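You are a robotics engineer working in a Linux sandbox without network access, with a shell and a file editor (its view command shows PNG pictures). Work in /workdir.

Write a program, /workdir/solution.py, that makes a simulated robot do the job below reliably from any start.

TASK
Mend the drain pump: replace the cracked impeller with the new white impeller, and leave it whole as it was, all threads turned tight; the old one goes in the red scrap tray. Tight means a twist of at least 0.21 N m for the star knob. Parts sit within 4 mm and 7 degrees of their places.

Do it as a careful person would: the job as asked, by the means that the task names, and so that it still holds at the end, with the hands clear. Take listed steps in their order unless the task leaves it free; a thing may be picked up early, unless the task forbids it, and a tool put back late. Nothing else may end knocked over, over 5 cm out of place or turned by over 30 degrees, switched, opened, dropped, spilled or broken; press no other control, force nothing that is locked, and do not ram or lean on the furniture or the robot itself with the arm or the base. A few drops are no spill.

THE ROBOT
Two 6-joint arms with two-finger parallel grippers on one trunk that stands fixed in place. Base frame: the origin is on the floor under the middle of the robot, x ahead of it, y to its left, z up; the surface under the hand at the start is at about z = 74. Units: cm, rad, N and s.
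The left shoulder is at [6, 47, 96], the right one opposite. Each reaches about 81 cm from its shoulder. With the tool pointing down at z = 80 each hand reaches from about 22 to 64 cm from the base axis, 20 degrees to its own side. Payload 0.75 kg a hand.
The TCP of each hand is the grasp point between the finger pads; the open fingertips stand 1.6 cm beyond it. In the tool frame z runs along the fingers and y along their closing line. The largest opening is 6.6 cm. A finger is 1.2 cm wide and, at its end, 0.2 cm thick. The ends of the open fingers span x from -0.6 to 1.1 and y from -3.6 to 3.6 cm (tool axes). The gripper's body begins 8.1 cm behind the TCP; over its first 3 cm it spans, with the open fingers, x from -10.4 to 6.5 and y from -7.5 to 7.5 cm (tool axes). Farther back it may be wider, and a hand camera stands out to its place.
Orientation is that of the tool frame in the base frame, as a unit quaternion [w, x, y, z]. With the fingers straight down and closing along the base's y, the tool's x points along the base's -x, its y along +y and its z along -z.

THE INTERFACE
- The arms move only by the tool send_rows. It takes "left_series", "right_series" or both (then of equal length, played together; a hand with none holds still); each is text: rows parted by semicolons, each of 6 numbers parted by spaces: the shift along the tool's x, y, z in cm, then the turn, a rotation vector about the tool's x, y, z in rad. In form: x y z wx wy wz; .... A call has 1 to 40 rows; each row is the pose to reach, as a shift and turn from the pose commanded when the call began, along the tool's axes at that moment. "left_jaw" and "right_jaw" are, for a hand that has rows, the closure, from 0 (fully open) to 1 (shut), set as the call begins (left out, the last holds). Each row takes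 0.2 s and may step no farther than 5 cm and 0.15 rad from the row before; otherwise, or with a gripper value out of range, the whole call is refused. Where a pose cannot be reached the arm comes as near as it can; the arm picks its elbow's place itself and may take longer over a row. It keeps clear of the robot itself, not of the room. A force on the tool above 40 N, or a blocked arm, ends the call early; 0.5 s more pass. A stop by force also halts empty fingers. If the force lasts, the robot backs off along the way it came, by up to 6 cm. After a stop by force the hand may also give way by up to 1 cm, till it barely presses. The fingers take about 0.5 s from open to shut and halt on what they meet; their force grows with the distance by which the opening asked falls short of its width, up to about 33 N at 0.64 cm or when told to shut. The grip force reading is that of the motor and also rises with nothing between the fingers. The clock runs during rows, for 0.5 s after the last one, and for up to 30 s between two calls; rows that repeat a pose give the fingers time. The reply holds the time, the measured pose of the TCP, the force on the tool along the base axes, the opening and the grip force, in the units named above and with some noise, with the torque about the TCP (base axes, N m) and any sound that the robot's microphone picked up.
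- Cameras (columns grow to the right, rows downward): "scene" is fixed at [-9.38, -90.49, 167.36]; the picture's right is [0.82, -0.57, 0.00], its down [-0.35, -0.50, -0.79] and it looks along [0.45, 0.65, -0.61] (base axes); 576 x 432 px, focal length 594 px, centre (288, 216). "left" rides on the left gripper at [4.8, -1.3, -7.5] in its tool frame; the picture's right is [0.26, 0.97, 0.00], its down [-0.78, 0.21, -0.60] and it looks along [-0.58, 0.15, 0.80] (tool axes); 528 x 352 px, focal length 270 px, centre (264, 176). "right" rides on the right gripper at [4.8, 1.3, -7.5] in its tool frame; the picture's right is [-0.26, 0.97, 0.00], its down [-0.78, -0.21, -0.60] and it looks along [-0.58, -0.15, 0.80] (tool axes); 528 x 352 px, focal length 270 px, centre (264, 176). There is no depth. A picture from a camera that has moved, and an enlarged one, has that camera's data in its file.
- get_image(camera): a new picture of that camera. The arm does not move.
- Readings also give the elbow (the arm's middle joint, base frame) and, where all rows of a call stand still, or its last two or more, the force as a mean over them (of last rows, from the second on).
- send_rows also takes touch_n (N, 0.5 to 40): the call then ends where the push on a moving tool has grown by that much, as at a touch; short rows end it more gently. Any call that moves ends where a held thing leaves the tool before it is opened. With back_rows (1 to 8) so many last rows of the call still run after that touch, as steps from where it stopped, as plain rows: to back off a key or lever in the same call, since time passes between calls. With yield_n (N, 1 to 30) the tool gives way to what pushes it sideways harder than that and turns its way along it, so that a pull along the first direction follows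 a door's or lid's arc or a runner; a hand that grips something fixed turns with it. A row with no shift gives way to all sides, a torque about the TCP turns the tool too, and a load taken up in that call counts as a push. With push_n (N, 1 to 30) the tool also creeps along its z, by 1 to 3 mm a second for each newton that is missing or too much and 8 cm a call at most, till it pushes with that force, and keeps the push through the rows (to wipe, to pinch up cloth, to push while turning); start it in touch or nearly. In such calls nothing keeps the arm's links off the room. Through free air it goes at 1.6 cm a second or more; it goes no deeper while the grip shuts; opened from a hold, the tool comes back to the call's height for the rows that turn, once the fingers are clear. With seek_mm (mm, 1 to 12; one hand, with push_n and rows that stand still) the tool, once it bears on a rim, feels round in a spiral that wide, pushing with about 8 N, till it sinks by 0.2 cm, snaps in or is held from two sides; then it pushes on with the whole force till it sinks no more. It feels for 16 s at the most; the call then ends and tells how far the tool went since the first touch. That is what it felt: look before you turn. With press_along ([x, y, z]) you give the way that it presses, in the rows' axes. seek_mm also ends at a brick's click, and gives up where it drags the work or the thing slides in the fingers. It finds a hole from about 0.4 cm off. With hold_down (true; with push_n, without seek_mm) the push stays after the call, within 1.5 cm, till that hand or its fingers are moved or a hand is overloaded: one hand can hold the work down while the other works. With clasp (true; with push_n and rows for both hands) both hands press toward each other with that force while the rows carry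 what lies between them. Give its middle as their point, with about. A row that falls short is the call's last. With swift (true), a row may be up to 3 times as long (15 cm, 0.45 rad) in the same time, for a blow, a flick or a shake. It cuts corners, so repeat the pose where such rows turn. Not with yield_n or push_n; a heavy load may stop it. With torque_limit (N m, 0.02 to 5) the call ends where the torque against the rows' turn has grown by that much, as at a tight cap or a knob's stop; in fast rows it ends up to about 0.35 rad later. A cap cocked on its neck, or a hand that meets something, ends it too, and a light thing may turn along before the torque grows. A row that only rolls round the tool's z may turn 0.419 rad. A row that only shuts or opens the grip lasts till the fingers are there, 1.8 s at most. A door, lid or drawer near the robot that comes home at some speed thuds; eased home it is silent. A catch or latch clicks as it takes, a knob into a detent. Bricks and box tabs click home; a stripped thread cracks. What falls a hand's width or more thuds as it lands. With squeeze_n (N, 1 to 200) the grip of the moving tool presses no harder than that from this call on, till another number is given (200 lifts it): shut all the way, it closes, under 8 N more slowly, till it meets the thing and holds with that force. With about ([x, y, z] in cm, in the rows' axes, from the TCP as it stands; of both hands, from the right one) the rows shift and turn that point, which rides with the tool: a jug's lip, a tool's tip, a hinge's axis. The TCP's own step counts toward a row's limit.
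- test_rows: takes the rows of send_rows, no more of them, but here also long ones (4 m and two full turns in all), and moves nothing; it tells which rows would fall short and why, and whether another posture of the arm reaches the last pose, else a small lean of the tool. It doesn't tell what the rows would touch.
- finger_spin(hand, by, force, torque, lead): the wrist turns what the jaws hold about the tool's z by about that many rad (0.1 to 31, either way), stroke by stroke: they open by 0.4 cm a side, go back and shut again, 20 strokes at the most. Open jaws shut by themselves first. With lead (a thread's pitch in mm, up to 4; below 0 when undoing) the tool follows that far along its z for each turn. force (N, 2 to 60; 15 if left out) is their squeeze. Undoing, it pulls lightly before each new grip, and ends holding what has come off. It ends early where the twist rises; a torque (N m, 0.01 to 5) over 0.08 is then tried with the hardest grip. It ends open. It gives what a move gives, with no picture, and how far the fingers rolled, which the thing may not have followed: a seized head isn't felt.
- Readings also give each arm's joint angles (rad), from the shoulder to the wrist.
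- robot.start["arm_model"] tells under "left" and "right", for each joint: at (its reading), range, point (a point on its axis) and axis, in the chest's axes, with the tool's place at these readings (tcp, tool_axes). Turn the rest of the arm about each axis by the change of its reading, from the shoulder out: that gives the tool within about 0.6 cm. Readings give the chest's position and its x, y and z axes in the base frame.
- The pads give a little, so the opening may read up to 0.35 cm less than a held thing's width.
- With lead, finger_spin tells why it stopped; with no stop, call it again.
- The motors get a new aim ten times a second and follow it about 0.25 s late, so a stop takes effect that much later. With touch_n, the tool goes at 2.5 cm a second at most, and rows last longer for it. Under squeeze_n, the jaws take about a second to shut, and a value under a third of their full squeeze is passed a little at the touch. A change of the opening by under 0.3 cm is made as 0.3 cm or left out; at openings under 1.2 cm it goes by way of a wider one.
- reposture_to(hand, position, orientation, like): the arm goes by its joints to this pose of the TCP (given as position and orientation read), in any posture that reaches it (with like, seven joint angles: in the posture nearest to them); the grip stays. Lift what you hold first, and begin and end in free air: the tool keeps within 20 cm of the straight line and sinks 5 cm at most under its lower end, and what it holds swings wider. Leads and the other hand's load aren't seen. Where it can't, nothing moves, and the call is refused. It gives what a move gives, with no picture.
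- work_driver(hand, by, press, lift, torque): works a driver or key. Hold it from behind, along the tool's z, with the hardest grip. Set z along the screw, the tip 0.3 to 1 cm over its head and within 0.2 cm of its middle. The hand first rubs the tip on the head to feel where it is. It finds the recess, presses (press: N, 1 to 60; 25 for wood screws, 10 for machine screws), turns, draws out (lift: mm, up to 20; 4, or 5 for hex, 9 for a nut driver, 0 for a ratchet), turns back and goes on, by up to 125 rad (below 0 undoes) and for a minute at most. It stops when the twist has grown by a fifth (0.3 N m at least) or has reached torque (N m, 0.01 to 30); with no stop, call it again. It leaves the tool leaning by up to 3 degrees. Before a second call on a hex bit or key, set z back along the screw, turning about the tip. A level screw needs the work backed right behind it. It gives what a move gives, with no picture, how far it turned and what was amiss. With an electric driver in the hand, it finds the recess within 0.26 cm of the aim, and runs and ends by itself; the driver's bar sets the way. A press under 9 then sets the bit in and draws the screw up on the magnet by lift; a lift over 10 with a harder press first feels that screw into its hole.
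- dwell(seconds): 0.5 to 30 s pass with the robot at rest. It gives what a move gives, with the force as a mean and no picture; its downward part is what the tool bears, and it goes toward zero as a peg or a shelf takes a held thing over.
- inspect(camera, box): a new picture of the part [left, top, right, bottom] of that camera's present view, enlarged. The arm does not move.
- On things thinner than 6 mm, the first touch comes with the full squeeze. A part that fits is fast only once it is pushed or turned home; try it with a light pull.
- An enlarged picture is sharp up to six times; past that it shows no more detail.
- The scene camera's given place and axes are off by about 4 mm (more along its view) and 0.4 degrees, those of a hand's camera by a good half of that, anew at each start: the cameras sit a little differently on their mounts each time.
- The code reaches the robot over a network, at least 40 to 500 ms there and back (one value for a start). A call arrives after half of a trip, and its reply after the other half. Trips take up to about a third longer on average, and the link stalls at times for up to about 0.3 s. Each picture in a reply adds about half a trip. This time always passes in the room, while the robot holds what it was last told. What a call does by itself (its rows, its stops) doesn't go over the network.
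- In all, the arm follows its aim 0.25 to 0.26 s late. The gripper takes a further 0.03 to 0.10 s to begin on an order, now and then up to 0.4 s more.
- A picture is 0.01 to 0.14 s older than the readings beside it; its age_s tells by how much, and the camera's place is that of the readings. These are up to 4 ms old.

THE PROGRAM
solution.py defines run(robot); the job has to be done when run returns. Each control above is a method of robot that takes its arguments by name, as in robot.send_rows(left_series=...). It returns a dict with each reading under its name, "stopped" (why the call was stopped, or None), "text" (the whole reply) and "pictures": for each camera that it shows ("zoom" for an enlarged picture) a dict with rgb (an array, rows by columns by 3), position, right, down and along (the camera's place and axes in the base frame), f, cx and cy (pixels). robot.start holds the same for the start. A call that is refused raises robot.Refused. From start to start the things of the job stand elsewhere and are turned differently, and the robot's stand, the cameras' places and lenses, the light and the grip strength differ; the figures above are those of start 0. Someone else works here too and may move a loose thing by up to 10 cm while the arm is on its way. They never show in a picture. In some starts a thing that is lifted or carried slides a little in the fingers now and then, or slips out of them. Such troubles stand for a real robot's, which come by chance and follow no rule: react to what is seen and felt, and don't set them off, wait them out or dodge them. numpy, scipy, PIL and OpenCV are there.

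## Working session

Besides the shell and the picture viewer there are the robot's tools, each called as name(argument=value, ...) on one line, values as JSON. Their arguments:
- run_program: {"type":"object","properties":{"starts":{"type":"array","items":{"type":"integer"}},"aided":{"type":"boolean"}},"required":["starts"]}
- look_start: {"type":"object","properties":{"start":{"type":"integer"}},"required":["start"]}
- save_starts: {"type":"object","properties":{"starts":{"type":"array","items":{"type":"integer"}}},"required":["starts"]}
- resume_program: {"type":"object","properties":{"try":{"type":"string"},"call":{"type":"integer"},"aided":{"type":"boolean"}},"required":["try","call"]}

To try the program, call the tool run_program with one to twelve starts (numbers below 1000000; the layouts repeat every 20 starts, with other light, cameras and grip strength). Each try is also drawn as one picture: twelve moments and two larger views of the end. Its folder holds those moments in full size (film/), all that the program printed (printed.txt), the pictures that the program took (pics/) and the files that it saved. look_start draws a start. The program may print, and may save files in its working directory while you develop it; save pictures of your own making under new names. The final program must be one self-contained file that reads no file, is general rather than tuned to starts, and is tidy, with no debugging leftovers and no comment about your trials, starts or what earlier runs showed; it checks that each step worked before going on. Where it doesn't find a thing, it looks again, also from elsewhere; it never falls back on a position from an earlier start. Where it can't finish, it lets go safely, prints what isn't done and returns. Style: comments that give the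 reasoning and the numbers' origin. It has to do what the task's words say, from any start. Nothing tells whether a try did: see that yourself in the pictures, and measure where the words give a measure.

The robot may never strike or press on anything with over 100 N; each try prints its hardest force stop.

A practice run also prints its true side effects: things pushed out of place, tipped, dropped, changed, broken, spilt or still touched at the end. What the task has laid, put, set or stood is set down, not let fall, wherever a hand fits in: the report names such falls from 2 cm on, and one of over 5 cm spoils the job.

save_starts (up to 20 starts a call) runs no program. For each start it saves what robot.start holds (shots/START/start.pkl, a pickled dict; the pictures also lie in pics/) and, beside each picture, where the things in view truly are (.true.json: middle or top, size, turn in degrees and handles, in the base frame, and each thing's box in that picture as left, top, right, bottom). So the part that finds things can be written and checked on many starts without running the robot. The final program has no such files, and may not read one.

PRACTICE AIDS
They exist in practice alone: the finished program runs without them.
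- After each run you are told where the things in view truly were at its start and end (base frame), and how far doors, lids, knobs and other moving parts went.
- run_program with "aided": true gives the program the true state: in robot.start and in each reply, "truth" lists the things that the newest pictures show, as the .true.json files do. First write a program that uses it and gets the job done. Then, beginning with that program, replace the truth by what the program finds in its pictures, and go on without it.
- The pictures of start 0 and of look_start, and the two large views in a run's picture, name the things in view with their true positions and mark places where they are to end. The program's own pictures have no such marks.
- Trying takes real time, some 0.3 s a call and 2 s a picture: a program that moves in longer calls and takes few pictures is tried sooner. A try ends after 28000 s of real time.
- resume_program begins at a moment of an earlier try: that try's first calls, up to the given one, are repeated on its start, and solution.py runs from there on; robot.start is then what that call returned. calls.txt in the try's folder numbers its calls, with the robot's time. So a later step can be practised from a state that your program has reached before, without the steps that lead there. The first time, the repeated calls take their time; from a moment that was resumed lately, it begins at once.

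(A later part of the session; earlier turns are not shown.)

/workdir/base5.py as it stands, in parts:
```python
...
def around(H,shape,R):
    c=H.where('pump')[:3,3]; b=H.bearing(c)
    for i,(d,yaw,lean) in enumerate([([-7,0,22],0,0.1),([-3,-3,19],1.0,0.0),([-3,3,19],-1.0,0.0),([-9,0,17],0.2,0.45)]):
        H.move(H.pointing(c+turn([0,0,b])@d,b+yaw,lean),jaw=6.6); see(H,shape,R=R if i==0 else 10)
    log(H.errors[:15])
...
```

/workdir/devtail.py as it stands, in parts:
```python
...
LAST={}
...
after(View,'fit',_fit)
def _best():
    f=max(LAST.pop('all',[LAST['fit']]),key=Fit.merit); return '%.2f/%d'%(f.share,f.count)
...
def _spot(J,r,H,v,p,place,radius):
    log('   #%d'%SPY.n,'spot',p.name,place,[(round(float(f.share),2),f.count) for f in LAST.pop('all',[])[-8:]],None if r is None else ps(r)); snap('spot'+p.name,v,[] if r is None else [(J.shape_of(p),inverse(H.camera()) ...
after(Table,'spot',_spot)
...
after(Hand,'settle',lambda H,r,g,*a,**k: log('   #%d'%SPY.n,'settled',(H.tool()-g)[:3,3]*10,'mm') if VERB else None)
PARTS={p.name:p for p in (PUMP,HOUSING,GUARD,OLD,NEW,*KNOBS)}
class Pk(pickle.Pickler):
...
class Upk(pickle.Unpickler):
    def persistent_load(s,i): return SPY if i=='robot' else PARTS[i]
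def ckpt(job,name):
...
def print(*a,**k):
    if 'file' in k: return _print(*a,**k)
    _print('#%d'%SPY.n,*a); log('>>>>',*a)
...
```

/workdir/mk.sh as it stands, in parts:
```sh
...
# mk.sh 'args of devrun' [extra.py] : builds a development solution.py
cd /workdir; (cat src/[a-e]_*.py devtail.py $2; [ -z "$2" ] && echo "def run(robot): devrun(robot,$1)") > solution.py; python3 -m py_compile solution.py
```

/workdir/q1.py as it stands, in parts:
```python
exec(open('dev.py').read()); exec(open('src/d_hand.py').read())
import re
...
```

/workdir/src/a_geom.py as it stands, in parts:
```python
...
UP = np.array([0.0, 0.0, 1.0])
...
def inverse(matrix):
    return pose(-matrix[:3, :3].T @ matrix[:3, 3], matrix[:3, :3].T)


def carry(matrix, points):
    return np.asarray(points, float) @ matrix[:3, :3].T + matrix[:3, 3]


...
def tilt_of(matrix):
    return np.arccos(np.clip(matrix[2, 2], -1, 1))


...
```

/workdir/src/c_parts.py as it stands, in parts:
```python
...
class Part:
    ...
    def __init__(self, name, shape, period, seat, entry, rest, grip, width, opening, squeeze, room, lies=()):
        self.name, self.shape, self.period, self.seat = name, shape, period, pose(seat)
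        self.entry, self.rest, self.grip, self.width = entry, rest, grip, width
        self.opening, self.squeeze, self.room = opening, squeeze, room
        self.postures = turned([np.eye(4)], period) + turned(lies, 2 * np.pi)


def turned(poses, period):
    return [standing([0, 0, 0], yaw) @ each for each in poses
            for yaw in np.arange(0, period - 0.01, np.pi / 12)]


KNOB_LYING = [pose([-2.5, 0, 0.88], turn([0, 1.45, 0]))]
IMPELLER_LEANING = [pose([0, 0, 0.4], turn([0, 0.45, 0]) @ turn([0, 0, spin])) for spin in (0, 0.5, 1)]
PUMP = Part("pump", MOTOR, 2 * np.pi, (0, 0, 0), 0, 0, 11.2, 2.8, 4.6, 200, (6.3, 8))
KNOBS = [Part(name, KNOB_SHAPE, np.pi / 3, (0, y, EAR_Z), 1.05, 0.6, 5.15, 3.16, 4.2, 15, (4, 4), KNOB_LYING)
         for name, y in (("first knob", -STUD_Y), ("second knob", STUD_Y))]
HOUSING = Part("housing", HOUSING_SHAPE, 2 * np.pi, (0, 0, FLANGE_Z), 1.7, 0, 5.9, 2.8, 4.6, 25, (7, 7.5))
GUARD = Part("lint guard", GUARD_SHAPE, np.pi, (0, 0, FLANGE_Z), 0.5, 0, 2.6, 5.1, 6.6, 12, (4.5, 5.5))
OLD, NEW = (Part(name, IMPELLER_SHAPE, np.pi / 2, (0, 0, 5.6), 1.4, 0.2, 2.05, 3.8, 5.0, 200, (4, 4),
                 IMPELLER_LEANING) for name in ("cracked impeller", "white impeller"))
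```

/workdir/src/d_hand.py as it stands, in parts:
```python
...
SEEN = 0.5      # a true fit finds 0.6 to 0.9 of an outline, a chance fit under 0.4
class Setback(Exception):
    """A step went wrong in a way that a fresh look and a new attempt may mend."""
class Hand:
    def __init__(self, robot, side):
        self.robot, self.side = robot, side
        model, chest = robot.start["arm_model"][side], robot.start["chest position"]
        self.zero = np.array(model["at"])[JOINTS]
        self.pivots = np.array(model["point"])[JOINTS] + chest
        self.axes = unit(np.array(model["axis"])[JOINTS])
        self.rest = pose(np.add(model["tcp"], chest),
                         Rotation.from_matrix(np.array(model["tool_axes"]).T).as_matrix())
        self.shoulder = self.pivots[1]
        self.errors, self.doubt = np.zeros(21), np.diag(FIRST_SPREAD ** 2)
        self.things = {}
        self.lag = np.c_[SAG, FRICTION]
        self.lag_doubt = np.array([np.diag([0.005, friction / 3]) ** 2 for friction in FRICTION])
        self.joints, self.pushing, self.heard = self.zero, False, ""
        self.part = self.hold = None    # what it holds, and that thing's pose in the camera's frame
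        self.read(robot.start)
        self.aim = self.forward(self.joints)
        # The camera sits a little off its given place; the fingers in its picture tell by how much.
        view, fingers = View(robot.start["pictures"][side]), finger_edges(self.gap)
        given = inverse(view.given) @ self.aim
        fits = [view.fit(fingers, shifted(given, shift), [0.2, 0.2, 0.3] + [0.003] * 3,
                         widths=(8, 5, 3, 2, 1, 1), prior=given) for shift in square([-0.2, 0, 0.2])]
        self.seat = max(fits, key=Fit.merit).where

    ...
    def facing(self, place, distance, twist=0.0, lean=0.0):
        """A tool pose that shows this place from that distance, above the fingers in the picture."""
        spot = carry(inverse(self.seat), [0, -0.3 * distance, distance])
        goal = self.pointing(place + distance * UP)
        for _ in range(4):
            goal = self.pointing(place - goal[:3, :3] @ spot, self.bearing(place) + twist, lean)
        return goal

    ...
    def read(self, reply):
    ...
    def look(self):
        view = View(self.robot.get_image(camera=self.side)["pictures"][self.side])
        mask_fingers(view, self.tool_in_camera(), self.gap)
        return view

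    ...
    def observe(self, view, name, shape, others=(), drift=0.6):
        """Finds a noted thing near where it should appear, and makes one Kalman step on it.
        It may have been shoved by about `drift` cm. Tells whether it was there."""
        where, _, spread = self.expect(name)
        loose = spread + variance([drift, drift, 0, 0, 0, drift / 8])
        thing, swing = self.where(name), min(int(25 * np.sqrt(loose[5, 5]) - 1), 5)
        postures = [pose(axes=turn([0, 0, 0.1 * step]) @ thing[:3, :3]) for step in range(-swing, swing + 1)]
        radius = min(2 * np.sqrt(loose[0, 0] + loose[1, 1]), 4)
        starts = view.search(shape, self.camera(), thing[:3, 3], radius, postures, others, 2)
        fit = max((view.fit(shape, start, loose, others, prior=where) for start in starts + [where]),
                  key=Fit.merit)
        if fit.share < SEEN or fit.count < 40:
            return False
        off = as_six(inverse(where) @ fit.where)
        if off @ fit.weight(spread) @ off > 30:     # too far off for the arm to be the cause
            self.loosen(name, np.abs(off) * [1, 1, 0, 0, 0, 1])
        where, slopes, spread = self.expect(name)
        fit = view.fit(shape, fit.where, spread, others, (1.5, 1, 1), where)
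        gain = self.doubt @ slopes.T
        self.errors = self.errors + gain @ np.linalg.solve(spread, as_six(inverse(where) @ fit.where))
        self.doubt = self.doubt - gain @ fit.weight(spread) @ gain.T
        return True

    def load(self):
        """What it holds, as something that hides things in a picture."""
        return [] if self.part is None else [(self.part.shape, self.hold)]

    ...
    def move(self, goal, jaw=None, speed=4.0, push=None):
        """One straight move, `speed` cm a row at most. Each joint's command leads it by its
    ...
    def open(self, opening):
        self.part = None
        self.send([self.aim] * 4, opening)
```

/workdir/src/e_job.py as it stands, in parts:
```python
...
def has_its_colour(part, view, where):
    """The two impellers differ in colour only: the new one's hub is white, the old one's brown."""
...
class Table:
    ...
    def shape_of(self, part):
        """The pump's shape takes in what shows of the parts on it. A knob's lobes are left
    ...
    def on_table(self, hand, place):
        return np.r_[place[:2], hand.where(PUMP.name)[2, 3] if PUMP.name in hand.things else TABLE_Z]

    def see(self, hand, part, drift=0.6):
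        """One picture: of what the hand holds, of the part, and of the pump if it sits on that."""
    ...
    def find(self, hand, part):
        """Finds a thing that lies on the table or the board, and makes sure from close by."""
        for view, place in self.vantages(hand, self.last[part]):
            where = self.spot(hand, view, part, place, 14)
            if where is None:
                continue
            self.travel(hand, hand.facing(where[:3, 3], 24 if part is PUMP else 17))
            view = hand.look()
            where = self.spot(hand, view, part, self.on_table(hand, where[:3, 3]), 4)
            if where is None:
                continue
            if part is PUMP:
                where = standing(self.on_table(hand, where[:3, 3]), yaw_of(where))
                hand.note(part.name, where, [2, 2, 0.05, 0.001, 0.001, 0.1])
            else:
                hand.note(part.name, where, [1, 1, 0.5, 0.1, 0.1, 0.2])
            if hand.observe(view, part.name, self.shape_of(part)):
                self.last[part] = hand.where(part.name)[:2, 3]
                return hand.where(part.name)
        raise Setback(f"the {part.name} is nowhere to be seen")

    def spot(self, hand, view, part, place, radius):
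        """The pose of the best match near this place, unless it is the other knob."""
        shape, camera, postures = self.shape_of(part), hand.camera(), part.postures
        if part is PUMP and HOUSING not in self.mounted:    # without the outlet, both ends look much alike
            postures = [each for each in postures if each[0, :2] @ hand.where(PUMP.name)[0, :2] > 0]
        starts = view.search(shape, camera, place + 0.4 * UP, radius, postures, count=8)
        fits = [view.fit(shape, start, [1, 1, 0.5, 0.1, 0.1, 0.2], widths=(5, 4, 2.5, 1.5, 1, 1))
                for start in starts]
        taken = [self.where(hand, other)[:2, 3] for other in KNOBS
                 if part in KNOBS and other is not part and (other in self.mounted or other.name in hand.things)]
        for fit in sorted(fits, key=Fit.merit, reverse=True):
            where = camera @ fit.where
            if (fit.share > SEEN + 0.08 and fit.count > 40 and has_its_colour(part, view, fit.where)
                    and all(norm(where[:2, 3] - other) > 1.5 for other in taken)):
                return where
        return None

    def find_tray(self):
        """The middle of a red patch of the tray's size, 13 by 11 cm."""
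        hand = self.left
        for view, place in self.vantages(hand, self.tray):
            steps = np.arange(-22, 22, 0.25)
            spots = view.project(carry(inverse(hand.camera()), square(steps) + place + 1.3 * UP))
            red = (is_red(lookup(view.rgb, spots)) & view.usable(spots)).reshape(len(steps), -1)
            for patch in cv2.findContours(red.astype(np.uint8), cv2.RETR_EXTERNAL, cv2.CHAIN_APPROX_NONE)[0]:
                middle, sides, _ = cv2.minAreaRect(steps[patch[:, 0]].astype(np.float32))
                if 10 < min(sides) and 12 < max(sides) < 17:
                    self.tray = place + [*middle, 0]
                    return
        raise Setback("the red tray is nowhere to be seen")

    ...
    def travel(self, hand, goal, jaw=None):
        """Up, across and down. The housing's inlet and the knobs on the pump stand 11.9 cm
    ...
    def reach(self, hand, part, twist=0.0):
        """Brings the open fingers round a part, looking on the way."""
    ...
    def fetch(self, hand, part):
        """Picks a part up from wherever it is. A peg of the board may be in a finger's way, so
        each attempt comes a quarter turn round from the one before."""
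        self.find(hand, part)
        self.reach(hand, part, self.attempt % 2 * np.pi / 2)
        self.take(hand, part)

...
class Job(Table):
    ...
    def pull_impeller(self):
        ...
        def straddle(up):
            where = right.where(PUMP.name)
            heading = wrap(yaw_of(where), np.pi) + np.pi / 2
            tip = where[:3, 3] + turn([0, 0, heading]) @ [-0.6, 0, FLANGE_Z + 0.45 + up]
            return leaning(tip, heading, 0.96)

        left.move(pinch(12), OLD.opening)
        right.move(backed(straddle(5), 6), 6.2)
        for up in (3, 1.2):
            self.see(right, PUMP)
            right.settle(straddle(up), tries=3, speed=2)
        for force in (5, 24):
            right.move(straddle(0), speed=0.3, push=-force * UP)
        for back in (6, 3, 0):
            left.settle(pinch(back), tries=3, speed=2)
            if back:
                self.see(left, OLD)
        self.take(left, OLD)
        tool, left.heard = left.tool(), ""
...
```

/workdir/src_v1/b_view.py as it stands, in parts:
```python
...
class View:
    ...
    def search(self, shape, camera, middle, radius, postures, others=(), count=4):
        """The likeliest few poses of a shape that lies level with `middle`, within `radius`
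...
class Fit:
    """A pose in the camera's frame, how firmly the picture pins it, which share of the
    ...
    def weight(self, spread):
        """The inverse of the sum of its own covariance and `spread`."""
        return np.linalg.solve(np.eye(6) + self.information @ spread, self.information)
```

```bash
cd /workdir && python3 - <<'EOF'
p='src/d_hand.py'; s=open(p).read()
s=s.replace('''        self.doubt = self.doubt - gain @ fit.weight(spread) @ gain.T
''','''        doubt = self.doubt - gain @ fit.weight(spread) @ gain.T
        self.doubt = (doubt + doubt.T) / 2      # or rounding errors build up
''')
open(p,'w').write(s)

p='src/c_parts.py'; s=open(p).read()
s=s.replace('''        self.postures = turned([np.eye(4)], period) + turned(lies, 2 * np.pi)
''','''        self.postures = [turned([np.eye(4)], period)] + [turned(each, 2 * np.pi) for each in lies]
''')
s=s.replace("(4, 4), KNOB_LYING)","(4, 4), [KNOB_LYING])").replace("                 IMPELLER_LEANING)","                 [IMPELLER_LEANING])")
open(p,'w').write(s)

p='src/e_job.py'; s=open(p).read()
a=s.index('    def spot('); b=s.index('    def find_tray')
s=s[:a]+'''    def around(self, hand, part):
        """The shapes and poses of all known things but this one."""
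        return [(self.shape_of(other), hand.where(other.name)) for other in PARTS
                if other.name in hand.things and other not in (part, hand.part, *self.mounted)]

    def spot(self, hand, view, part, place, radius):
        """The pose of the best match near this place that isn't in or behind a known thing."""
        shape, camera = self.shape_of(part), hand.camera()
        others = [(other, inverse(camera) @ where) for other, where in self.around(hand, part)]
        starts = [start for postures in part.postures
                  for start in view.search(shape, camera, place + 0.4 * UP, radius, postures, others, 6)]
        fits = [view.fit(shape, start, [1, 1, 0.5, 0.1, 0.1, 0.2], others, (5, 4, 2.5, 1.5, 1, 1))
                for start in starts]
        for fit in sorted(fits, key=Fit.merit, reverse=True):
            where = camera @ fit.where
            if part is PUMP and HOUSING not in self.mounted and where[0] @ hand.where(PUMP.name)[0] < 0:
                continue        # without the outlet, its two ends look much alike
            if fit.share > SEEN + 0.08 and fit.count > 40 and has_its_colour(part, view, fit.where):
                return where
        return None

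'''+s[b:]
s=s.replace("where[0] @ hand.where(PUMP.name)[0] < 0","where[:3, 0] @ hand.where(PUMP.name)[:3, 0] < 0")
s=s.replace('''            self.travel(hand, hand.facing(where[:3, 3], 24 if part is PUMP else 17))
            view = hand.look()
            where = self.spot(hand, view, part, self.on_table(hand, where[:3, 3]), 4)
''','''            place = self.on_table(hand, carry(where, part.grip / 2 * UP))
            self.travel(hand, hand.facing(place, 24))
            view = hand.look()
            where = self.spot(hand, view, part, place, 4)
''')
s=s.replace('''        for up in (3, 1.2):
            self.see(right, PUMP)
''','''        right.move(straddle(3.5), speed=2)
        for up in (2.2, 1.0):
            self.see(right, PUMP)
''')
s=s.replace('''        self.find(hand, part)
        self.reach(hand, part, self.attempt''','''        if tilt_of(self.find(hand, part)) > 0.7:
            raise Setback(f"the {part.name} has fallen over")
        self.reach(hand, part, self.attempt''')
open(p,'w').write(s)
p='src/c_parts.py'; s=open(p).read()
s=s.rstrip('\n')+'\nPARTS = (PUMP, *KNOBS, HOUSING, GUARD, OLD, NEW)\n'
open(p,'w').write(s)
p='devtail.py'; s=open(p).read()
s=s.replace("PARTS={p.name:p for p in (PUMP,HOUSING,GUARD,OLD,NEW,*KNOBS)}","BYNAME={p.name:p for p in PARTS}").replace("else PARTS[i]","else BYNAME[i]")
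s=s.replace("LAST.pop('all',[])[-8:]","sorted(LAST.pop('all',[])[-6*len(p.postures):],key=Fit.merit)[::-1][:6]")
s=s.replace("def _best():","ATTEMPTS=3\ndef _best():")
open(p,'w').write(s)
import pickle
d=pickle.load(open('shots/0/start.pkl','rb')) if __import__('os').path.exists('shots/0/start.pkl') else None
print(d['arm_model']['right']['range'], d['arm_model']['right']['axis'], d['arm_model']['right']['at'])
EOF
./mk.sh None; echo built
```

```text
[[-3.05433, 3.05433], [-1.81514, 1.22173], [0.0, 0.0], [0.03491, 3.10669], [-3.05433, 3.05433], [-1.8326, 2.19911], [-3.05433, 3.05433]] [[0.0, 0.0, 1.0], [-0.8651, 0.5017, 0.0], [0.0, 0.0, 0.0], [-0.8651, 0.5017, 0.0], [0.5, 0.8622, 0.0816], [-0.8651, 0.5016, 0.0006], [-0.0117, -0.019, -0.9998]] [1.04528, 0.18012, 0.0, 1.309, 0.0007, 1.67482, 1.03969]
built
```

run_program(starts=[3,4,5,7,8,9,10,11], aided=true)

```text
start 3: the program ran to its end; ended at 1570 s after 725 calls; force stops 0; side effects: none; picture: runs/030_start3/film.png
truly, at the start (base frame, cm): pump motor middle [49.0, -9.0, 77.5], turned -90.0 degrees; lint guard middle [49.0, -9.0, 80.7], turned -90.0 degrees; pump housing middle [47.6, -9.0, 82.6], turned -90.0 degrees; white impeller middle [50.7, -35.8, 75.8], turned -169.0 degrees; star knob middle [49.0, -3.3, 82.5], turned -90.0 degrees; star knob middle [49.0, -14.7, 82.5], turned -90.0 degrees; scrap top [53.0, 16.0, 74.4], turned -90.0 degrees; spares board middle [53.0, -34.0, 75.1], turned -90.0 degrees; red scrap tray middle [53.0, 16.0, 75.2], turned -90.0 degrees; drain pump leaflet middle [77.5, -15.3, 87.3], turned -84.0 degrees
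truly, at the end (base frame, cm): pump motor middle [49.0, -8.9, 77.5], turned -89.0 degrees; lint guard middle [49.0, -8.9, 80.7], turned -90.0 degrees; pump housing middle [47.5, -8.9, 82.6], turned -90.0 degrees; star knob middle [48.9, -3.2, 82.5], turned -23.0 degrees; star knob middle [49.0, -14.6, 82.5], turned 38.0 degrees; cracked impeller middle [52.8, 15.7, 75.4], turned 56.0 degrees; scrap top [53.1, 15.9, 74.4], turned -90.0 degrees; spares board middle [53.0, -34.0, 75.1], turned -90.0 degrees; red scrap tray middle [53.1, 15.9, 75.2], turned -90.0 degrees
#308 Setback in scrapping the cracked impeller : the cracked impeller slipped out of the fingers
#368 Setback in fitting the white impeller : the white impeller isn't where it was
#580 The first knob is tight at 0.43 N m.
#705 The second knob is tight at 0.42 N m.
#725 done up to 13 cpu 71

start 4: the program ran to its end; ended at 1599 s after 691 calls; force stops 0; side effects: none; picture: runs/030_start4/film.png
truly, at the start (base frame, cm): pump motor middle [49.0, -9.0, 77.5], turned -90.0 degrees; pump housing middle [47.6, -9.0, 82.6], turned -90.0 degrees; white impeller middle [46.5, -37.2, 75.8], turned 45.0 degrees; star knob middle [49.0, -3.3, 82.5], turned -90.0 degrees; star knob middle [49.0, -14.7, 82.5], turned -90.0 degrees; scrap top [53.0, 16.0, 74.4], turned -90.0 degrees; red scrap tray middle [53.0, 16.0, 75.2], turned -90.0 degrees
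truly, at the end (base frame, cm): pump motor middle [48.7, -8.9, 77.5], turned -90.0 degrees; pump housing middle [47.3, -8.9, 82.6], turned -90.0 degrees; star knob middle [48.8, -14.6, 82.5], turned 35.0 degrees; cracked impeller middle [52.9, 15.6, 75.4], turned -31.0 degrees; scrap top [53.1, 16.0, 74.4], turned -90.0 degrees; spares board middle [52.8, -34.0, 75.1], turned -89.0 degrees; red scrap tray middle [53.1, 16.0, 75.2], turned -90.0 degrees
#546 The first knob is tight at 0.42 N m.
#671 The second knob is tight at 0.40 N m.
#691 done up to 13 cpu 52

start 5: the program ran to its end; ended at 1040 s after 408 calls; force stops 0; side effects: none; picture: runs/030_start5/film.png
truly, at the start (base frame, cm): pump motor middle [49.0, -19.0, 77.5], turned -90.0 degrees; pump housing middle [47.6, -19.0, 82.6], turned -90.0 degrees; white impeller middle [39.6, -45.7, 75.0], turned -74.0 degrees; star knob middle [49.0, -13.3, 82.5], turned -90.0 degrees; star knob middle [49.0, -24.7, 82.5], turned -90.0 degrees; scrap top [53.0, 6.0, 74.4], turned -90.0 degrees; red scrap tray middle [53.0, 6.0, 75.2], turned -90.0 degrees; spares board middle [56.0, -48.0, 75.1], turned -82.0 degrees
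truly, at the end (base frame, cm): pump motor middle [34.1, -13.8, 77.5], turned -91.0 degrees; lint guard middle [33.7, -29.8, 75.4], turned -91.0 degrees; pump housing middle [26.5, -41.7, 77.3], turned -90.0 degrees; white impeller middle [39.6, -45.7, 75.0], turned -74.0 degrees; star knob middle [24.3, -0.9, 76.5], turned 24.0 degrees; star knob middle [23.8, -26.7, 76.5], turned 23.0 degrees; cracked impeller middle [34.1, -13.8, 80.6], turned -91.0 degrees; scrap top [53.0, 6.0, 74.4], turned -90.0 degrees; spares board middle [56.0, -48.0, 75.1], turned -82.0 degrees; red scrap tray middle [53.0, 6.0, 75.2], turned -90.0 degrees
#319 Setback in scrapping the cracked impeller : the fingers stand 0.64 cm apart at the cracked impeller
#360 Setback in scrapping the cracked impeller : the fingers stand 0.64 cm apart at the cracked impeller
#400 Setback in scrapping the cracked impeller : the fingers stand 3.2 cm apart at the cracked impeller
#400 GIVING UP

start 7: the program ran to its end; ended at 1726 s after 664 calls; force stops 0; side effects: none; picture: runs/030_start7/film.png
truly, at the start (base frame, cm): pump motor middle [49.0, -9.0, 77.5], turned -90.0 degrees; pump housing middle [47.6, -9.0, 82.6], turned -90.0 degrees; white impeller middle [53.0, -30.9, 75.8], turned -91.0 degrees; star knob middle [49.0, -3.3, 82.5], turned -90.0 degrees; star knob middle [49.0, -14.7, 82.5], turned -90.0 degrees; scrap top [53.0, 16.0, 74.4], turned -90.0 degrees; red scrap tray middle [53.0, 16.0, 75.2], turned -90.0 degrees
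truly, at the end (base frame, cm): pump motor middle [48.6, -8.6, 77.5], turned -89.0 degrees; pump housing middle [47.3, -8.6, 82.6], turned -89.0 degrees; star knob middle [48.5, -2.9, 82.5], turned -24.0 degrees; star knob middle [48.7, -14.3, 82.5], turned 38.0 degrees; cracked impeller middle [53.4, 15.9, 75.4], turned -36.0 degrees; scrap top [53.1, 15.9, 74.4], turned -90.0 degrees; spares board middle [52.9, -34.4, 75.1], turned -91.0 degrees; red scrap tray middle [53.1, 15.9, 75.2], turned -90.0 degrees
#532 The first knob is tight at 0.42 N m.
#644 The second knob is tight at 0.43 N m.
#664 done up to 13 cpu 50

start 8: the program ran to its end; ended at 598 s after 262 calls; force stops 0; side effects: none; picture: runs/030_start8/film.png
truly, at the start (base frame, cm): pump motor middle [49.0, -19.0, 77.5], turned -90.0 degrees; pump housing middle [47.6, -19.0, 82.6], turned -90.0 degrees; white impeller middle [50.7, -48.3, 75.8], turned -166.0 degrees; star knob middle [49.0, -13.3, 82.5], turned -90.0 degrees; star knob middle [49.0, -24.7, 82.5], turned -90.0 degrees; scrap top [53.0, 6.0, 74.4], turned -90.0 degrees; red scrap tray middle [53.0, 6.0, 75.2], turned -90.0 degrees; spares board middle [52.1, -46.7, 75.1], turned -95.0 degrees
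truly, at the end (base frame, cm): pump motor middle [39.7, -14.3, 77.5], turned -46.0 degrees; pump housing middle [38.7, -15.3, 82.6], turned -46.0 degrees; white impeller middle [50.7, -48.3, 75.8], turned -166.0 degrees; star knob middle [24.8, -28.0, 76.5], turned 144.0 degrees; scrap top [53.0, 6.0, 74.4], turned -90.0 degrees; spares board middle [52.1, -46.7, 75.1], turned -95.0 degrees
#210 Setback in taking off the second knob : the second knob slipped out of the fingers
#230 Setback in taking off the second knob : the pump isn't where it was
#255 Setback in taking off the second knob : the pump isn't where it was
#255 GIVING UP

start 9: the program ran to its end; ended at 1599 s after 679 calls; force stops 0; side effects: none; picture: runs/030_start9/film.png
truly, at the start (base frame, cm): pump motor middle [49.0, -9.0, 77.5], turned -90.0 degrees; pump housing middle [47.6, -9.0, 82.6], turned -90.0 degrees; white impeller middle [54.4, -40.5, 75.8], turned 70.0 degrees; star knob middle [49.0, -3.3, 82.5], turned -90.0 degrees; star knob middle [49.0, -14.7, 82.5], turned -90.0 degrees; scrap top [53.0, 16.0, 74.4], turned -90.0 degrees; red scrap tray middle [53.0, 16.0, 75.2], turned -90.0 degrees; spares board middle [51.0, -38.1, 75.1], turned -101.0 degrees
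truly, at the end (base frame, cm): pump motor middle [48.9, -8.6, 77.5], turned -89.0 degrees; pump housing middle [47.4, -8.7, 82.6], turned -89.0 degrees; star knob middle [49.0, -14.3, 82.5], turned 144.0 degrees; cracked impeller middle [53.4, 16.0, 75.4], turned -33.0 degrees; scrap top [53.1, 15.9, 74.4], turned -90.0 degrees; spares board middle [51.4, -37.7, 75.1], turned -99.0 degrees; red scrap tray middle [53.1, 15.9, 75.2], turned -90.0 degrees
#541 The first knob is tight at 0.40 N m.
#661 The second knob is tight at 0.44 N m.
#679 done up to 13 cpu 51

start 10: the program ran to its end; ended at 1288 s after 576 calls; force stops 0; side effects: none; picture: runs/030_start10/film.png
truly, at the start (base frame, cm): pump motor middle [49.0, -9.0, 77.5], turned -90.0 degrees; pump housing middle [47.6, -9.0, 82.6], turned -90.0 degrees; white impeller middle [53.0, -30.5, 75.8], turned -90.0 degrees; star knob middle [49.0, -3.3, 82.5], turned -90.0 degrees; star knob middle [49.0, -14.7, 82.5], turned -90.0 degrees; scrap top [50.4, 20.2, 74.4], turned -92.0 degrees; red scrap tray middle [50.4, 20.2, 75.2], turned -92.0 degrees; spares board middle [53.0, -34.0, 75.1], turned -90.0 degrees
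truly, at the end (base frame, cm): pump motor middle [34.3, -14.6, 77.5], turned -92.0 degrees; lint guard middle [34.5, -14.5, 80.7], turned -92.0 degrees; pump housing middle [33.9, -42.7, 77.3], turned -76.0 degrees; white impeller middle [34.3, -14.6, 80.6], turned -2.0 degrees; star knob middle [24.2, -1.7, 76.5], turned 22.0 degrees; star knob middle [24.7, -27.9, 76.5], turned 22.0 degrees; cracked impeller middle [50.1, 20.2, 75.4], turned -30.0 degrees; scrap top [50.6, 20.1, 74.4], turned -92.0 degrees; spares board middle [53.0, -34.0, 75.1], turned -90.0 degrees; red scrap tray middle [50.6, 20.1, 75.2], turned -92.0 degrees
#285 Setback in scrapping the cracked impeller : the pump isn't where it was
#369 Setback in fitting the white impeller : the pump isn't where it was
#516 Setback in fitting the housing : the housing doesn't show in the fingers
#549 Setback in fitting the housing : the housing slipped out of the fingers
#570 Setback in fitting the housing : the housing slipped out of the fingers
#570 GIVING UP

start 11: the program ran to its end; ended at 1561 s after 718 calls; force stops 0; side effects: none; picture: runs/030_start11/film.png
truly, at the start (base frame, cm): pump motor middle [54.0, -14.0, 77.5], turned -90.0 degrees; pump housing middle [52.6, -14.0, 82.6], turned -90.0 degrees; white impeller middle [52.3, -40.9, 75.8], turned -22.0 degrees; star knob middle [54.0, -8.3, 82.5], turned -90.0 degrees; star knob middle [54.0, -19.7, 82.5], turned -90.0 degrees; scrap top [58.0, 11.0, 74.4], turned -90.0 degrees; red scrap tray middle [58.0, 11.0, 75.2], turned -90.0 degrees; spares board middle [58.0, -39.0, 75.1], turned -90.0 degrees
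truly, at the end (base frame, cm): pump motor middle [53.9, -13.3, 77.5], turned -87.0 degrees; pump housing middle [52.4, -13.5, 82.6], turned -87.0 degrees; star knob middle [54.2, -19.0, 82.5], turned 44.0 degrees; cracked impeller middle [58.3, 10.2, 75.4], turned -34.0 degrees; scrap top [58.2, 10.9, 74.4], turned -90.0 degrees; spares board middle [58.0, -39.0, 75.1], turned -90.0 degrees; red scrap tray middle [58.2, 10.9, 75.2], turned -90.0 degrees
#409 Setback in fitting the housing : the housing isn't where it was
#573 The first knob is tight at 0.36 N m.
#696 The second knob is tight at 0.46 N m.
#718 done up to 13 cpu 55
```

```bash
cd /workdir; echo "== 5"; awk '/STEP 6/,0' runs/030_start5/log.txt | cut -c1-200 | head -60
```

```text
== 5
=== STEP 6 scrapping the cracked impeller attempt 0 cpu 15
   #288 l obs pump True 0.82/665 [ 34.66 -13.97  73.99] y-0.6 t0.0
   #290 l obs pump True 0.81/684 [ 34.69 -14.18  73.98] y-0.6 t0.0
   #292 l obs pump True 0.78/795 [ 34.78 -14.23  73.98] y-0.6 t0.0
   #294 l obs pump True 0.77/639 [ 34.41 -14.4   73.98] y0.2 t0.0
   #295 l obs pump True 0.77/644 [ 34.43 -14.4   73.98] y0.2 t0.0
      mounted cracked impeller True 0.84/229 [0.03 0.01 0.02] y1.7 t0.3
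   #299 r obs pump True 0.83/588 [ 34.41 -13.53  73.99] y-0.7 t0.0
   #302 settled [-0.05 -0.44 -0.04] mm
   #303 r obs pump True 0.74/701 [ 34.42 -13.53  73.99] y-0.7 t0.0
   #306 settled [0.63 0.75 0.16] mm
   #307 r push [-0. -0. -5.] goal [ 34.39 -15.22  80.94] t 778.1 [ 34.42 -15.08  80.96] gap 6.2 F [0.5 0.3 6.2] M [0.11, -0.01, 0.03] q6 -2.707
   #308 r push [ -0.  -0. -24.] goal [ 34.39 -15.22  80.94] t 782.5 [ 34.58 -15.27  81.04] gap 6.2 F [-2.  -0.3 27.3] M [0.11, 0.07, -0.06] q6 -2.693
   #310 settled [ 0.29 -0.41  0.16] mm
   #311 l obs pump True 0.76/648 [ 34.45 -14.43  73.98] y0.3 t0.0
      mounted cracked impeller True 0.76/285 [0.02 0.03 0.04] y-0.2 t0.3
   #314 settled [-2.08  0.36 -0.57] mm
   #315 l obs pump True 0.72/768 [ 34.47 -14.47  73.98] y0.2 t0.0
      mounted cracked impeller True 0.67/335 [-0.    0.02  0.01] y-0.4 t0.5
   #318 settled [ 2.9  -0.24  4.31] mm
>>>> Setback in scrapping the cracked impeller : the fingers stand 0.64 cm apart at the cracked impeller
     at scrap:1295 > pull_impeller:1278 > take:1053 > shut:787
CKPT 6_1 319
      truth motor [34.1, -13.8, 77.5] y-91.0 t0 | guard [33.7, -29.8, 75.4] y-91.0 t0 | housing [26.5, -41.7, 77.3] y-90.0 t0 | impeller [39.6, -45.7, 75.0] y-74.0 t0 | knob [24.3, -0.9, 76.5] y24.0 t
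=== STEP 6 scrapping the cracked impeller attempt 1 cpu 17
   #328 r obs pump True 0.89/749 [ 34.42 -13.53  73.99] y-0.6 t0.0
--- recovered ['cracked impeller']
   #331 l obs pump True 0.82/692 [ 34.81 -13.94  73.98] y-0.8 t0.0
   #333 l obs pump True 0.81/688 [ 34.82 -13.99  73.98] y-0.8 t0.0
   #335 l obs pump True 0.78/779 [ 34.81 -14.01  73.98] y-0.7 t0.0
   #337 l obs pump True 0.76/621 [ 34.53 -14.18  73.98] y0.4 t0.0
   #338 l obs pump True 0.75/624 [ 34.54 -14.18  73.98] y0.4 t0.0
      mounted cracked impeller True 0.85/226 [0.02 0.02 0.04] y1.0 t0.4
   #342 r obs pump True 0.80/551 [ 34.42 -13.53  73.99] y-0.6 t0.0
   #345 settled [ 0.5  -0.99 -0.19] mm
   #346 r obs pump True 0.76/701 [ 34.42 -13.53  73.99] y-0.6 t0.0
   #348 settled [ 0.16 -0.73 -0.48] mm
   #349 r push [-0. -0. -5.] goal [ 34.41 -15.22  80.94] t 884.8 [ 34.52 -15.14  80.96] gap 6.2 F [0.1 0.4 6.9] M [0.09, 0.01, 0.03] q6 -2.705
   #350 r push [ -0.  -0. -24.] goal [ 34.41 -15.22  80.94] t 889.3 [ 34.39 -15.36  80.95] gap 6.2 F [ 0.3  0.8 22.7] M [0.09, 0.17, 0.04] q6 -2.693
   #353 settled [ 1.41 -1.29  0.76] mm
   #354 l obs pump True 0.75/630 [ 34.55 -14.19  73.98] y0.4 t0.0
      mounted cracked impeller True 0.74/289 [0.02 0.04 0.05] y1.8 t0.4
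   #355 settled [-0.56 -0.64  0.38] mm
   #356 l obs pump True 0.72/804 [ 34.57 -14.22  73.98] y0.3 t0.0
      mounted cracked impeller True 0.69/339 [0.01 0.02 0.02] y-0.2 t0.3
   #359 settled [ 2.56 -1.39  4.18] mm
>>>> Setback in scrapping the cracked impeller : the fingers stand 0.64 cm apart at the cracked impeller
     at scrap:1295 > pull_impeller:1278 > take:1053 > shut:787
CKPT 6_2 360
      truth motor [34.1, -13.8, 77.5] y-91.0 t0 | guard [33.7, -29.8, 75.4] y-91.0 t0 | housing [26.5, -41.7, 77.3] y-90.0 t0 | impeller [39.6, -45.7, 75.0] y-74.0 t0 | knob [24.3, -0.9, 76.5] y24.0 t
=== STEP 6 scrapping the cracked impeller attempt 2 cpu 19
   #369 r obs pump True 0.89/745 [ 34.43 -13.53  73.99] y-0.5 t0.0
--- recovered ['cracked impeller']
   #372 l obs pump True 0.82/705 [ 34.79 -13.84  73.97] y-0.7 t0.0
   #374 l obs pump True 0.83/669 [ 34.82 -13.89  73.97] y-0.7 t0.0
   #376 l obs pump True 0.78/814 [ 34.79 -13.89  73.97] y-0.6 t0.0
   #378 l obs pump True 0.78/599 [ 34.78 -13.89  73.97] y-0.5 t0.0
   #379 l obs pump True 0.78/603 [ 34.79 -13.9   73.97] y-0.5 t0.0
      mounted cracked impeller True 0.86/233 [0.03 0.02 0.05] y2.5 t0.5
   #383 r obs pump True 0.77/572 [ 34.42 -13.53  73.99] y-0.5 t0.0
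```

```bash
cd /workdir && echo "== 8"; grep -n "" runs/030_start8/log.txt | sed -n '/STEP 3/,$p' | tail -62 | cut -c1-260
```

```text
== 8
142:   #189 r roll -4.19 False t 447.1 [34.78 -9.34 85.81] gap 3.12 F [-0.9 -1.1  1.6] M [-0.1, -0.06, -0.1] q6 -2.300
143:   #192 r obs pump True 0.86/540 [ 34.66 -15.07  74.  ] y-1.6 t0.0
144:      mounted second knob True 0.88/171 [-0.    0.03  0.66] y34.0 t0.2
145:   #194 settled [-0.14 -0.15  0.98] mm
146:   #195 r shut t 459.5 [34.83 -9.36 85.85] gap 3.12 F [-1.2 -1.6  0.2] M [0.06, -0.15, -0.01] q6 1.887
147:   #196 r roll -4.19 False t 462.8 [34.84 -9.32 85.85] gap 3.12 F [1.  0.9 2.2] M [-0.2, 0.03, -0.05] q6 -2.302
148:   #199 r obs pump True 0.85/537 [ 34.62 -15.06  74.  ] y-1.6 t0.0
149:      mounted second knob True 0.91/170 [-0.    0.05  0.63] y33.9 t0.3
150:   #202 settled [0.53 0.6  0.23] mm
151:   #203 r shut t 477.0 [34.77 -9.26 85.7 ] gap 3.12 F [1.1 2.5 0.2] M [-0.01, 0.11, 0.05] q6 1.887
152:   #204 r roll -4.19 False t 480.2 [34.8  -9.33 85.7 ] gap 3.12 F [1.2 1.5 0. ] M [-0.04, 0.1, -0.04] q6 -2.292
153:   #205 r shut t 482.1 [34.77 -9.36 85.7 ] gap 3.1 F [-0.1 -0.2  0.3] M [0.04, -0.11, -0.06] q6 -2.299
154:   #206 hold second knob 0.89/143 [ 0.04  0.01 -5.14] y-150.2 t0.4
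155:   #208 hold second knob 0.86/143 [ 0.04  0.01 -5.15] y-150.4 t0.5
156:   #208 r obs pump True 0.77/576 [ 34.63 -15.04  74.  ] y-1.6 t0.0
157:      over seat [-0.19 -0.2   1.5 ] y33.4 t0.2
158:   !!#209 send_rows {} stopped in row 9 (right hand): the held thing left the tool; the commanded pose is now the measured one
159:>>>> Setback in taking off the second knob : the second knob slipped out of the fingers
160:     at take_off:1236 > move:748 > send:710
161:CKPT 3_1 210
162:      truth motor [34.9, -15.1, 77.5] y-91.0 t0 | guard [34.9, -15.1, 80.7] y-91.0 t0 | housing [33.5, -15.1, 82.6] y-91.0 t0 | impeller [50.7, -48.3, 75.8] y-166.0 t0 | knob [35.1, -9.4, 83.1] y25.0 t0 | knob [24.8, -28.0, 76.5] y144.0 t0 | scrap None y-9
163:=== STEP 3 taking off the second knob attempt 1 cpu 13
164:   #217 r obs pump True 0.86/757 [ 34.62 -15.05  74.  ] y-1.6 t0.0
165:      mounted second knob True 0.93/99 [-0.01 -0.01  0.62] y33.9 t0.4
166:--- recovered ['cracked impeller', 'lint guard', 'housing', 'second knob']
167:   #219 r obs pump True 0.86/558 [ 34.62 -15.05  74.  ] y-1.6 t0.0
168:      mounted second knob True 0.90/106 [-0.01  0.01  0.68] y33.8 t0.4
169:   #221 settled [ 0.61  0.39 -0.14] mm
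170:   #222 r obs pump True 0.84/529 [ 34.62 -15.04  74.  ] y-1.6 t0.0
171:      mounted second knob True 0.86/141 [-0.    0.01  0.61] y33.8 t0.2
172:   #225 settled [-0.13  0.6   0.97] mm
173:   #226 r shut t 521.9 [34.77 -9.34 85.75] gap 3.06 F [-1.7  1.   1.5] M [-0.09, -0.13, -0.03] q6 1.888
174:   #227 r roll -4.19 False t 525.1 [35.57 -9.67 85.89] gap 2.83 F [ 1.5 -0.6  0.6] M [0.11, -0.14, -0.07] q6 -2.290
175:   #230 r obs pump False 0.20/526 [ 34.62 -15.04  74.  ] y-1.6 t0.0
176:   FAIL see the pump isn't where it was share 0.20 526
177:>>>> Setback in taking off the second knob : the pump isn't where it was
178:     at take_off:1225 > unscrew:1209 > regrip:1197 > see:881
179:CKPT 3_2 230
180:      truth motor [35.8, -4.0, 77.5] y83.0 t0 | housing [37.2, -4.2, 82.6] y83.0 t0 | impeller [50.7, -48.3, 75.8] y-166.0 t0 | knob [35.2, -9.7, 83.1] y168.0 t0 | knob [24.8, -28.0, 76.5] y144.0 t0 | scrap None y-90.0 tNone | tray [53.0, 6.0, 75.2] y-90.0
181:=== STEP 3 taking off the second knob attempt 2 cpu 13
182:   #238 r obs pump False 0.13/763 [ 34.62 -15.04  74.  ] y-1.6 t0.0
183:   FAIL see the pump isn't where it was share 0.13 763
184:   #240 spot pump [ 34.62 -15.05  74.  ] [(0.86, 350), (0.86, 349), (0.8, 350), (0.69, 381), (0.67, 382), (0.34, 424)] [35.52 -3.98 74.  ] y173.5 t0.1
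185:   #242 spot pump [35.51 -3.99 74.  ] [(0.68, 785), (0.61, 785), (0.56, 768), (0.51, 809), (0.54, 647), (0.42, 809)] [35.51 -3.99 73.94] y176.0 t0.2
186:   #242 r obs pump True 0.86/787 [35.5 -3.9 74. ] y173.3 t0.0
187:   #243 r obs pump True 0.85/785 [35.51 -3.9  74.  ] y173.3 t0.0
188:--- recovered ['cracked impeller', 'lint guard', 'housing', 'second knob']
189:   #245 r obs pump True 0.92/302 [35.49 -3.89 74.  ] y173.4 t0.0
190:      mounted second knob True 0.91/105 [-0.01  0.    0.68] y61.8 t0.1
191:   #248 settled [0.87 0.45 0.54] mm
192:   #249 r obs pump True 0.91/356 [35.5 -3.9 74. ] y173.5 t0.0
193:      mounted second knob True 0.89/141 [-0.   -0.    0.66] y61.5 t0.3
194:   #250 settled [-0.53  0.17 -0.36] mm
195:   #251 r shut t 575.0 [34.85 -9.52 85.72] gap 3.06 F [2.3 1.6 0.3] M [-0.05, 0.36, 0.06] q6 2.541
196:   #252 r roll -4.19 False t 578.2 [ 35.44 -10.11  85.67] gap 3.06 F [2.5 1.4 2.1] M [-0.44, 0.29, -0.5] q6 -1.628
197:   #255 r obs pump False 0.32/534 [35.5 -3.9 74. ] y173.5 t0.0
198:   FAIL see the pump isn't where it was share 0.18 407
199:>>>> Setback in taking off the second knob : the pump isn't where it was
200:     at take_off:1225 > unscrew:1209 > regrip:1197 > see:881
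201:CKPT 3_3 255
202:      truth motor [39.7, -14.3, 77.5] y-46.0 t0 | housing [38.7, -15.3, 82.6] y-46.0 t0 | impeller [50.7, -48.3, 75.8] y-166.0 t0 | knob [35.8, -10.2, 83.1] y42.0 t0 | knob [24.8, -28.0, 76.5] y144.0 t0 | scrap None y-90.0 tNone | tray [53.0, 6.0, 75.2] y-
203:>>>> GIVING UP
```

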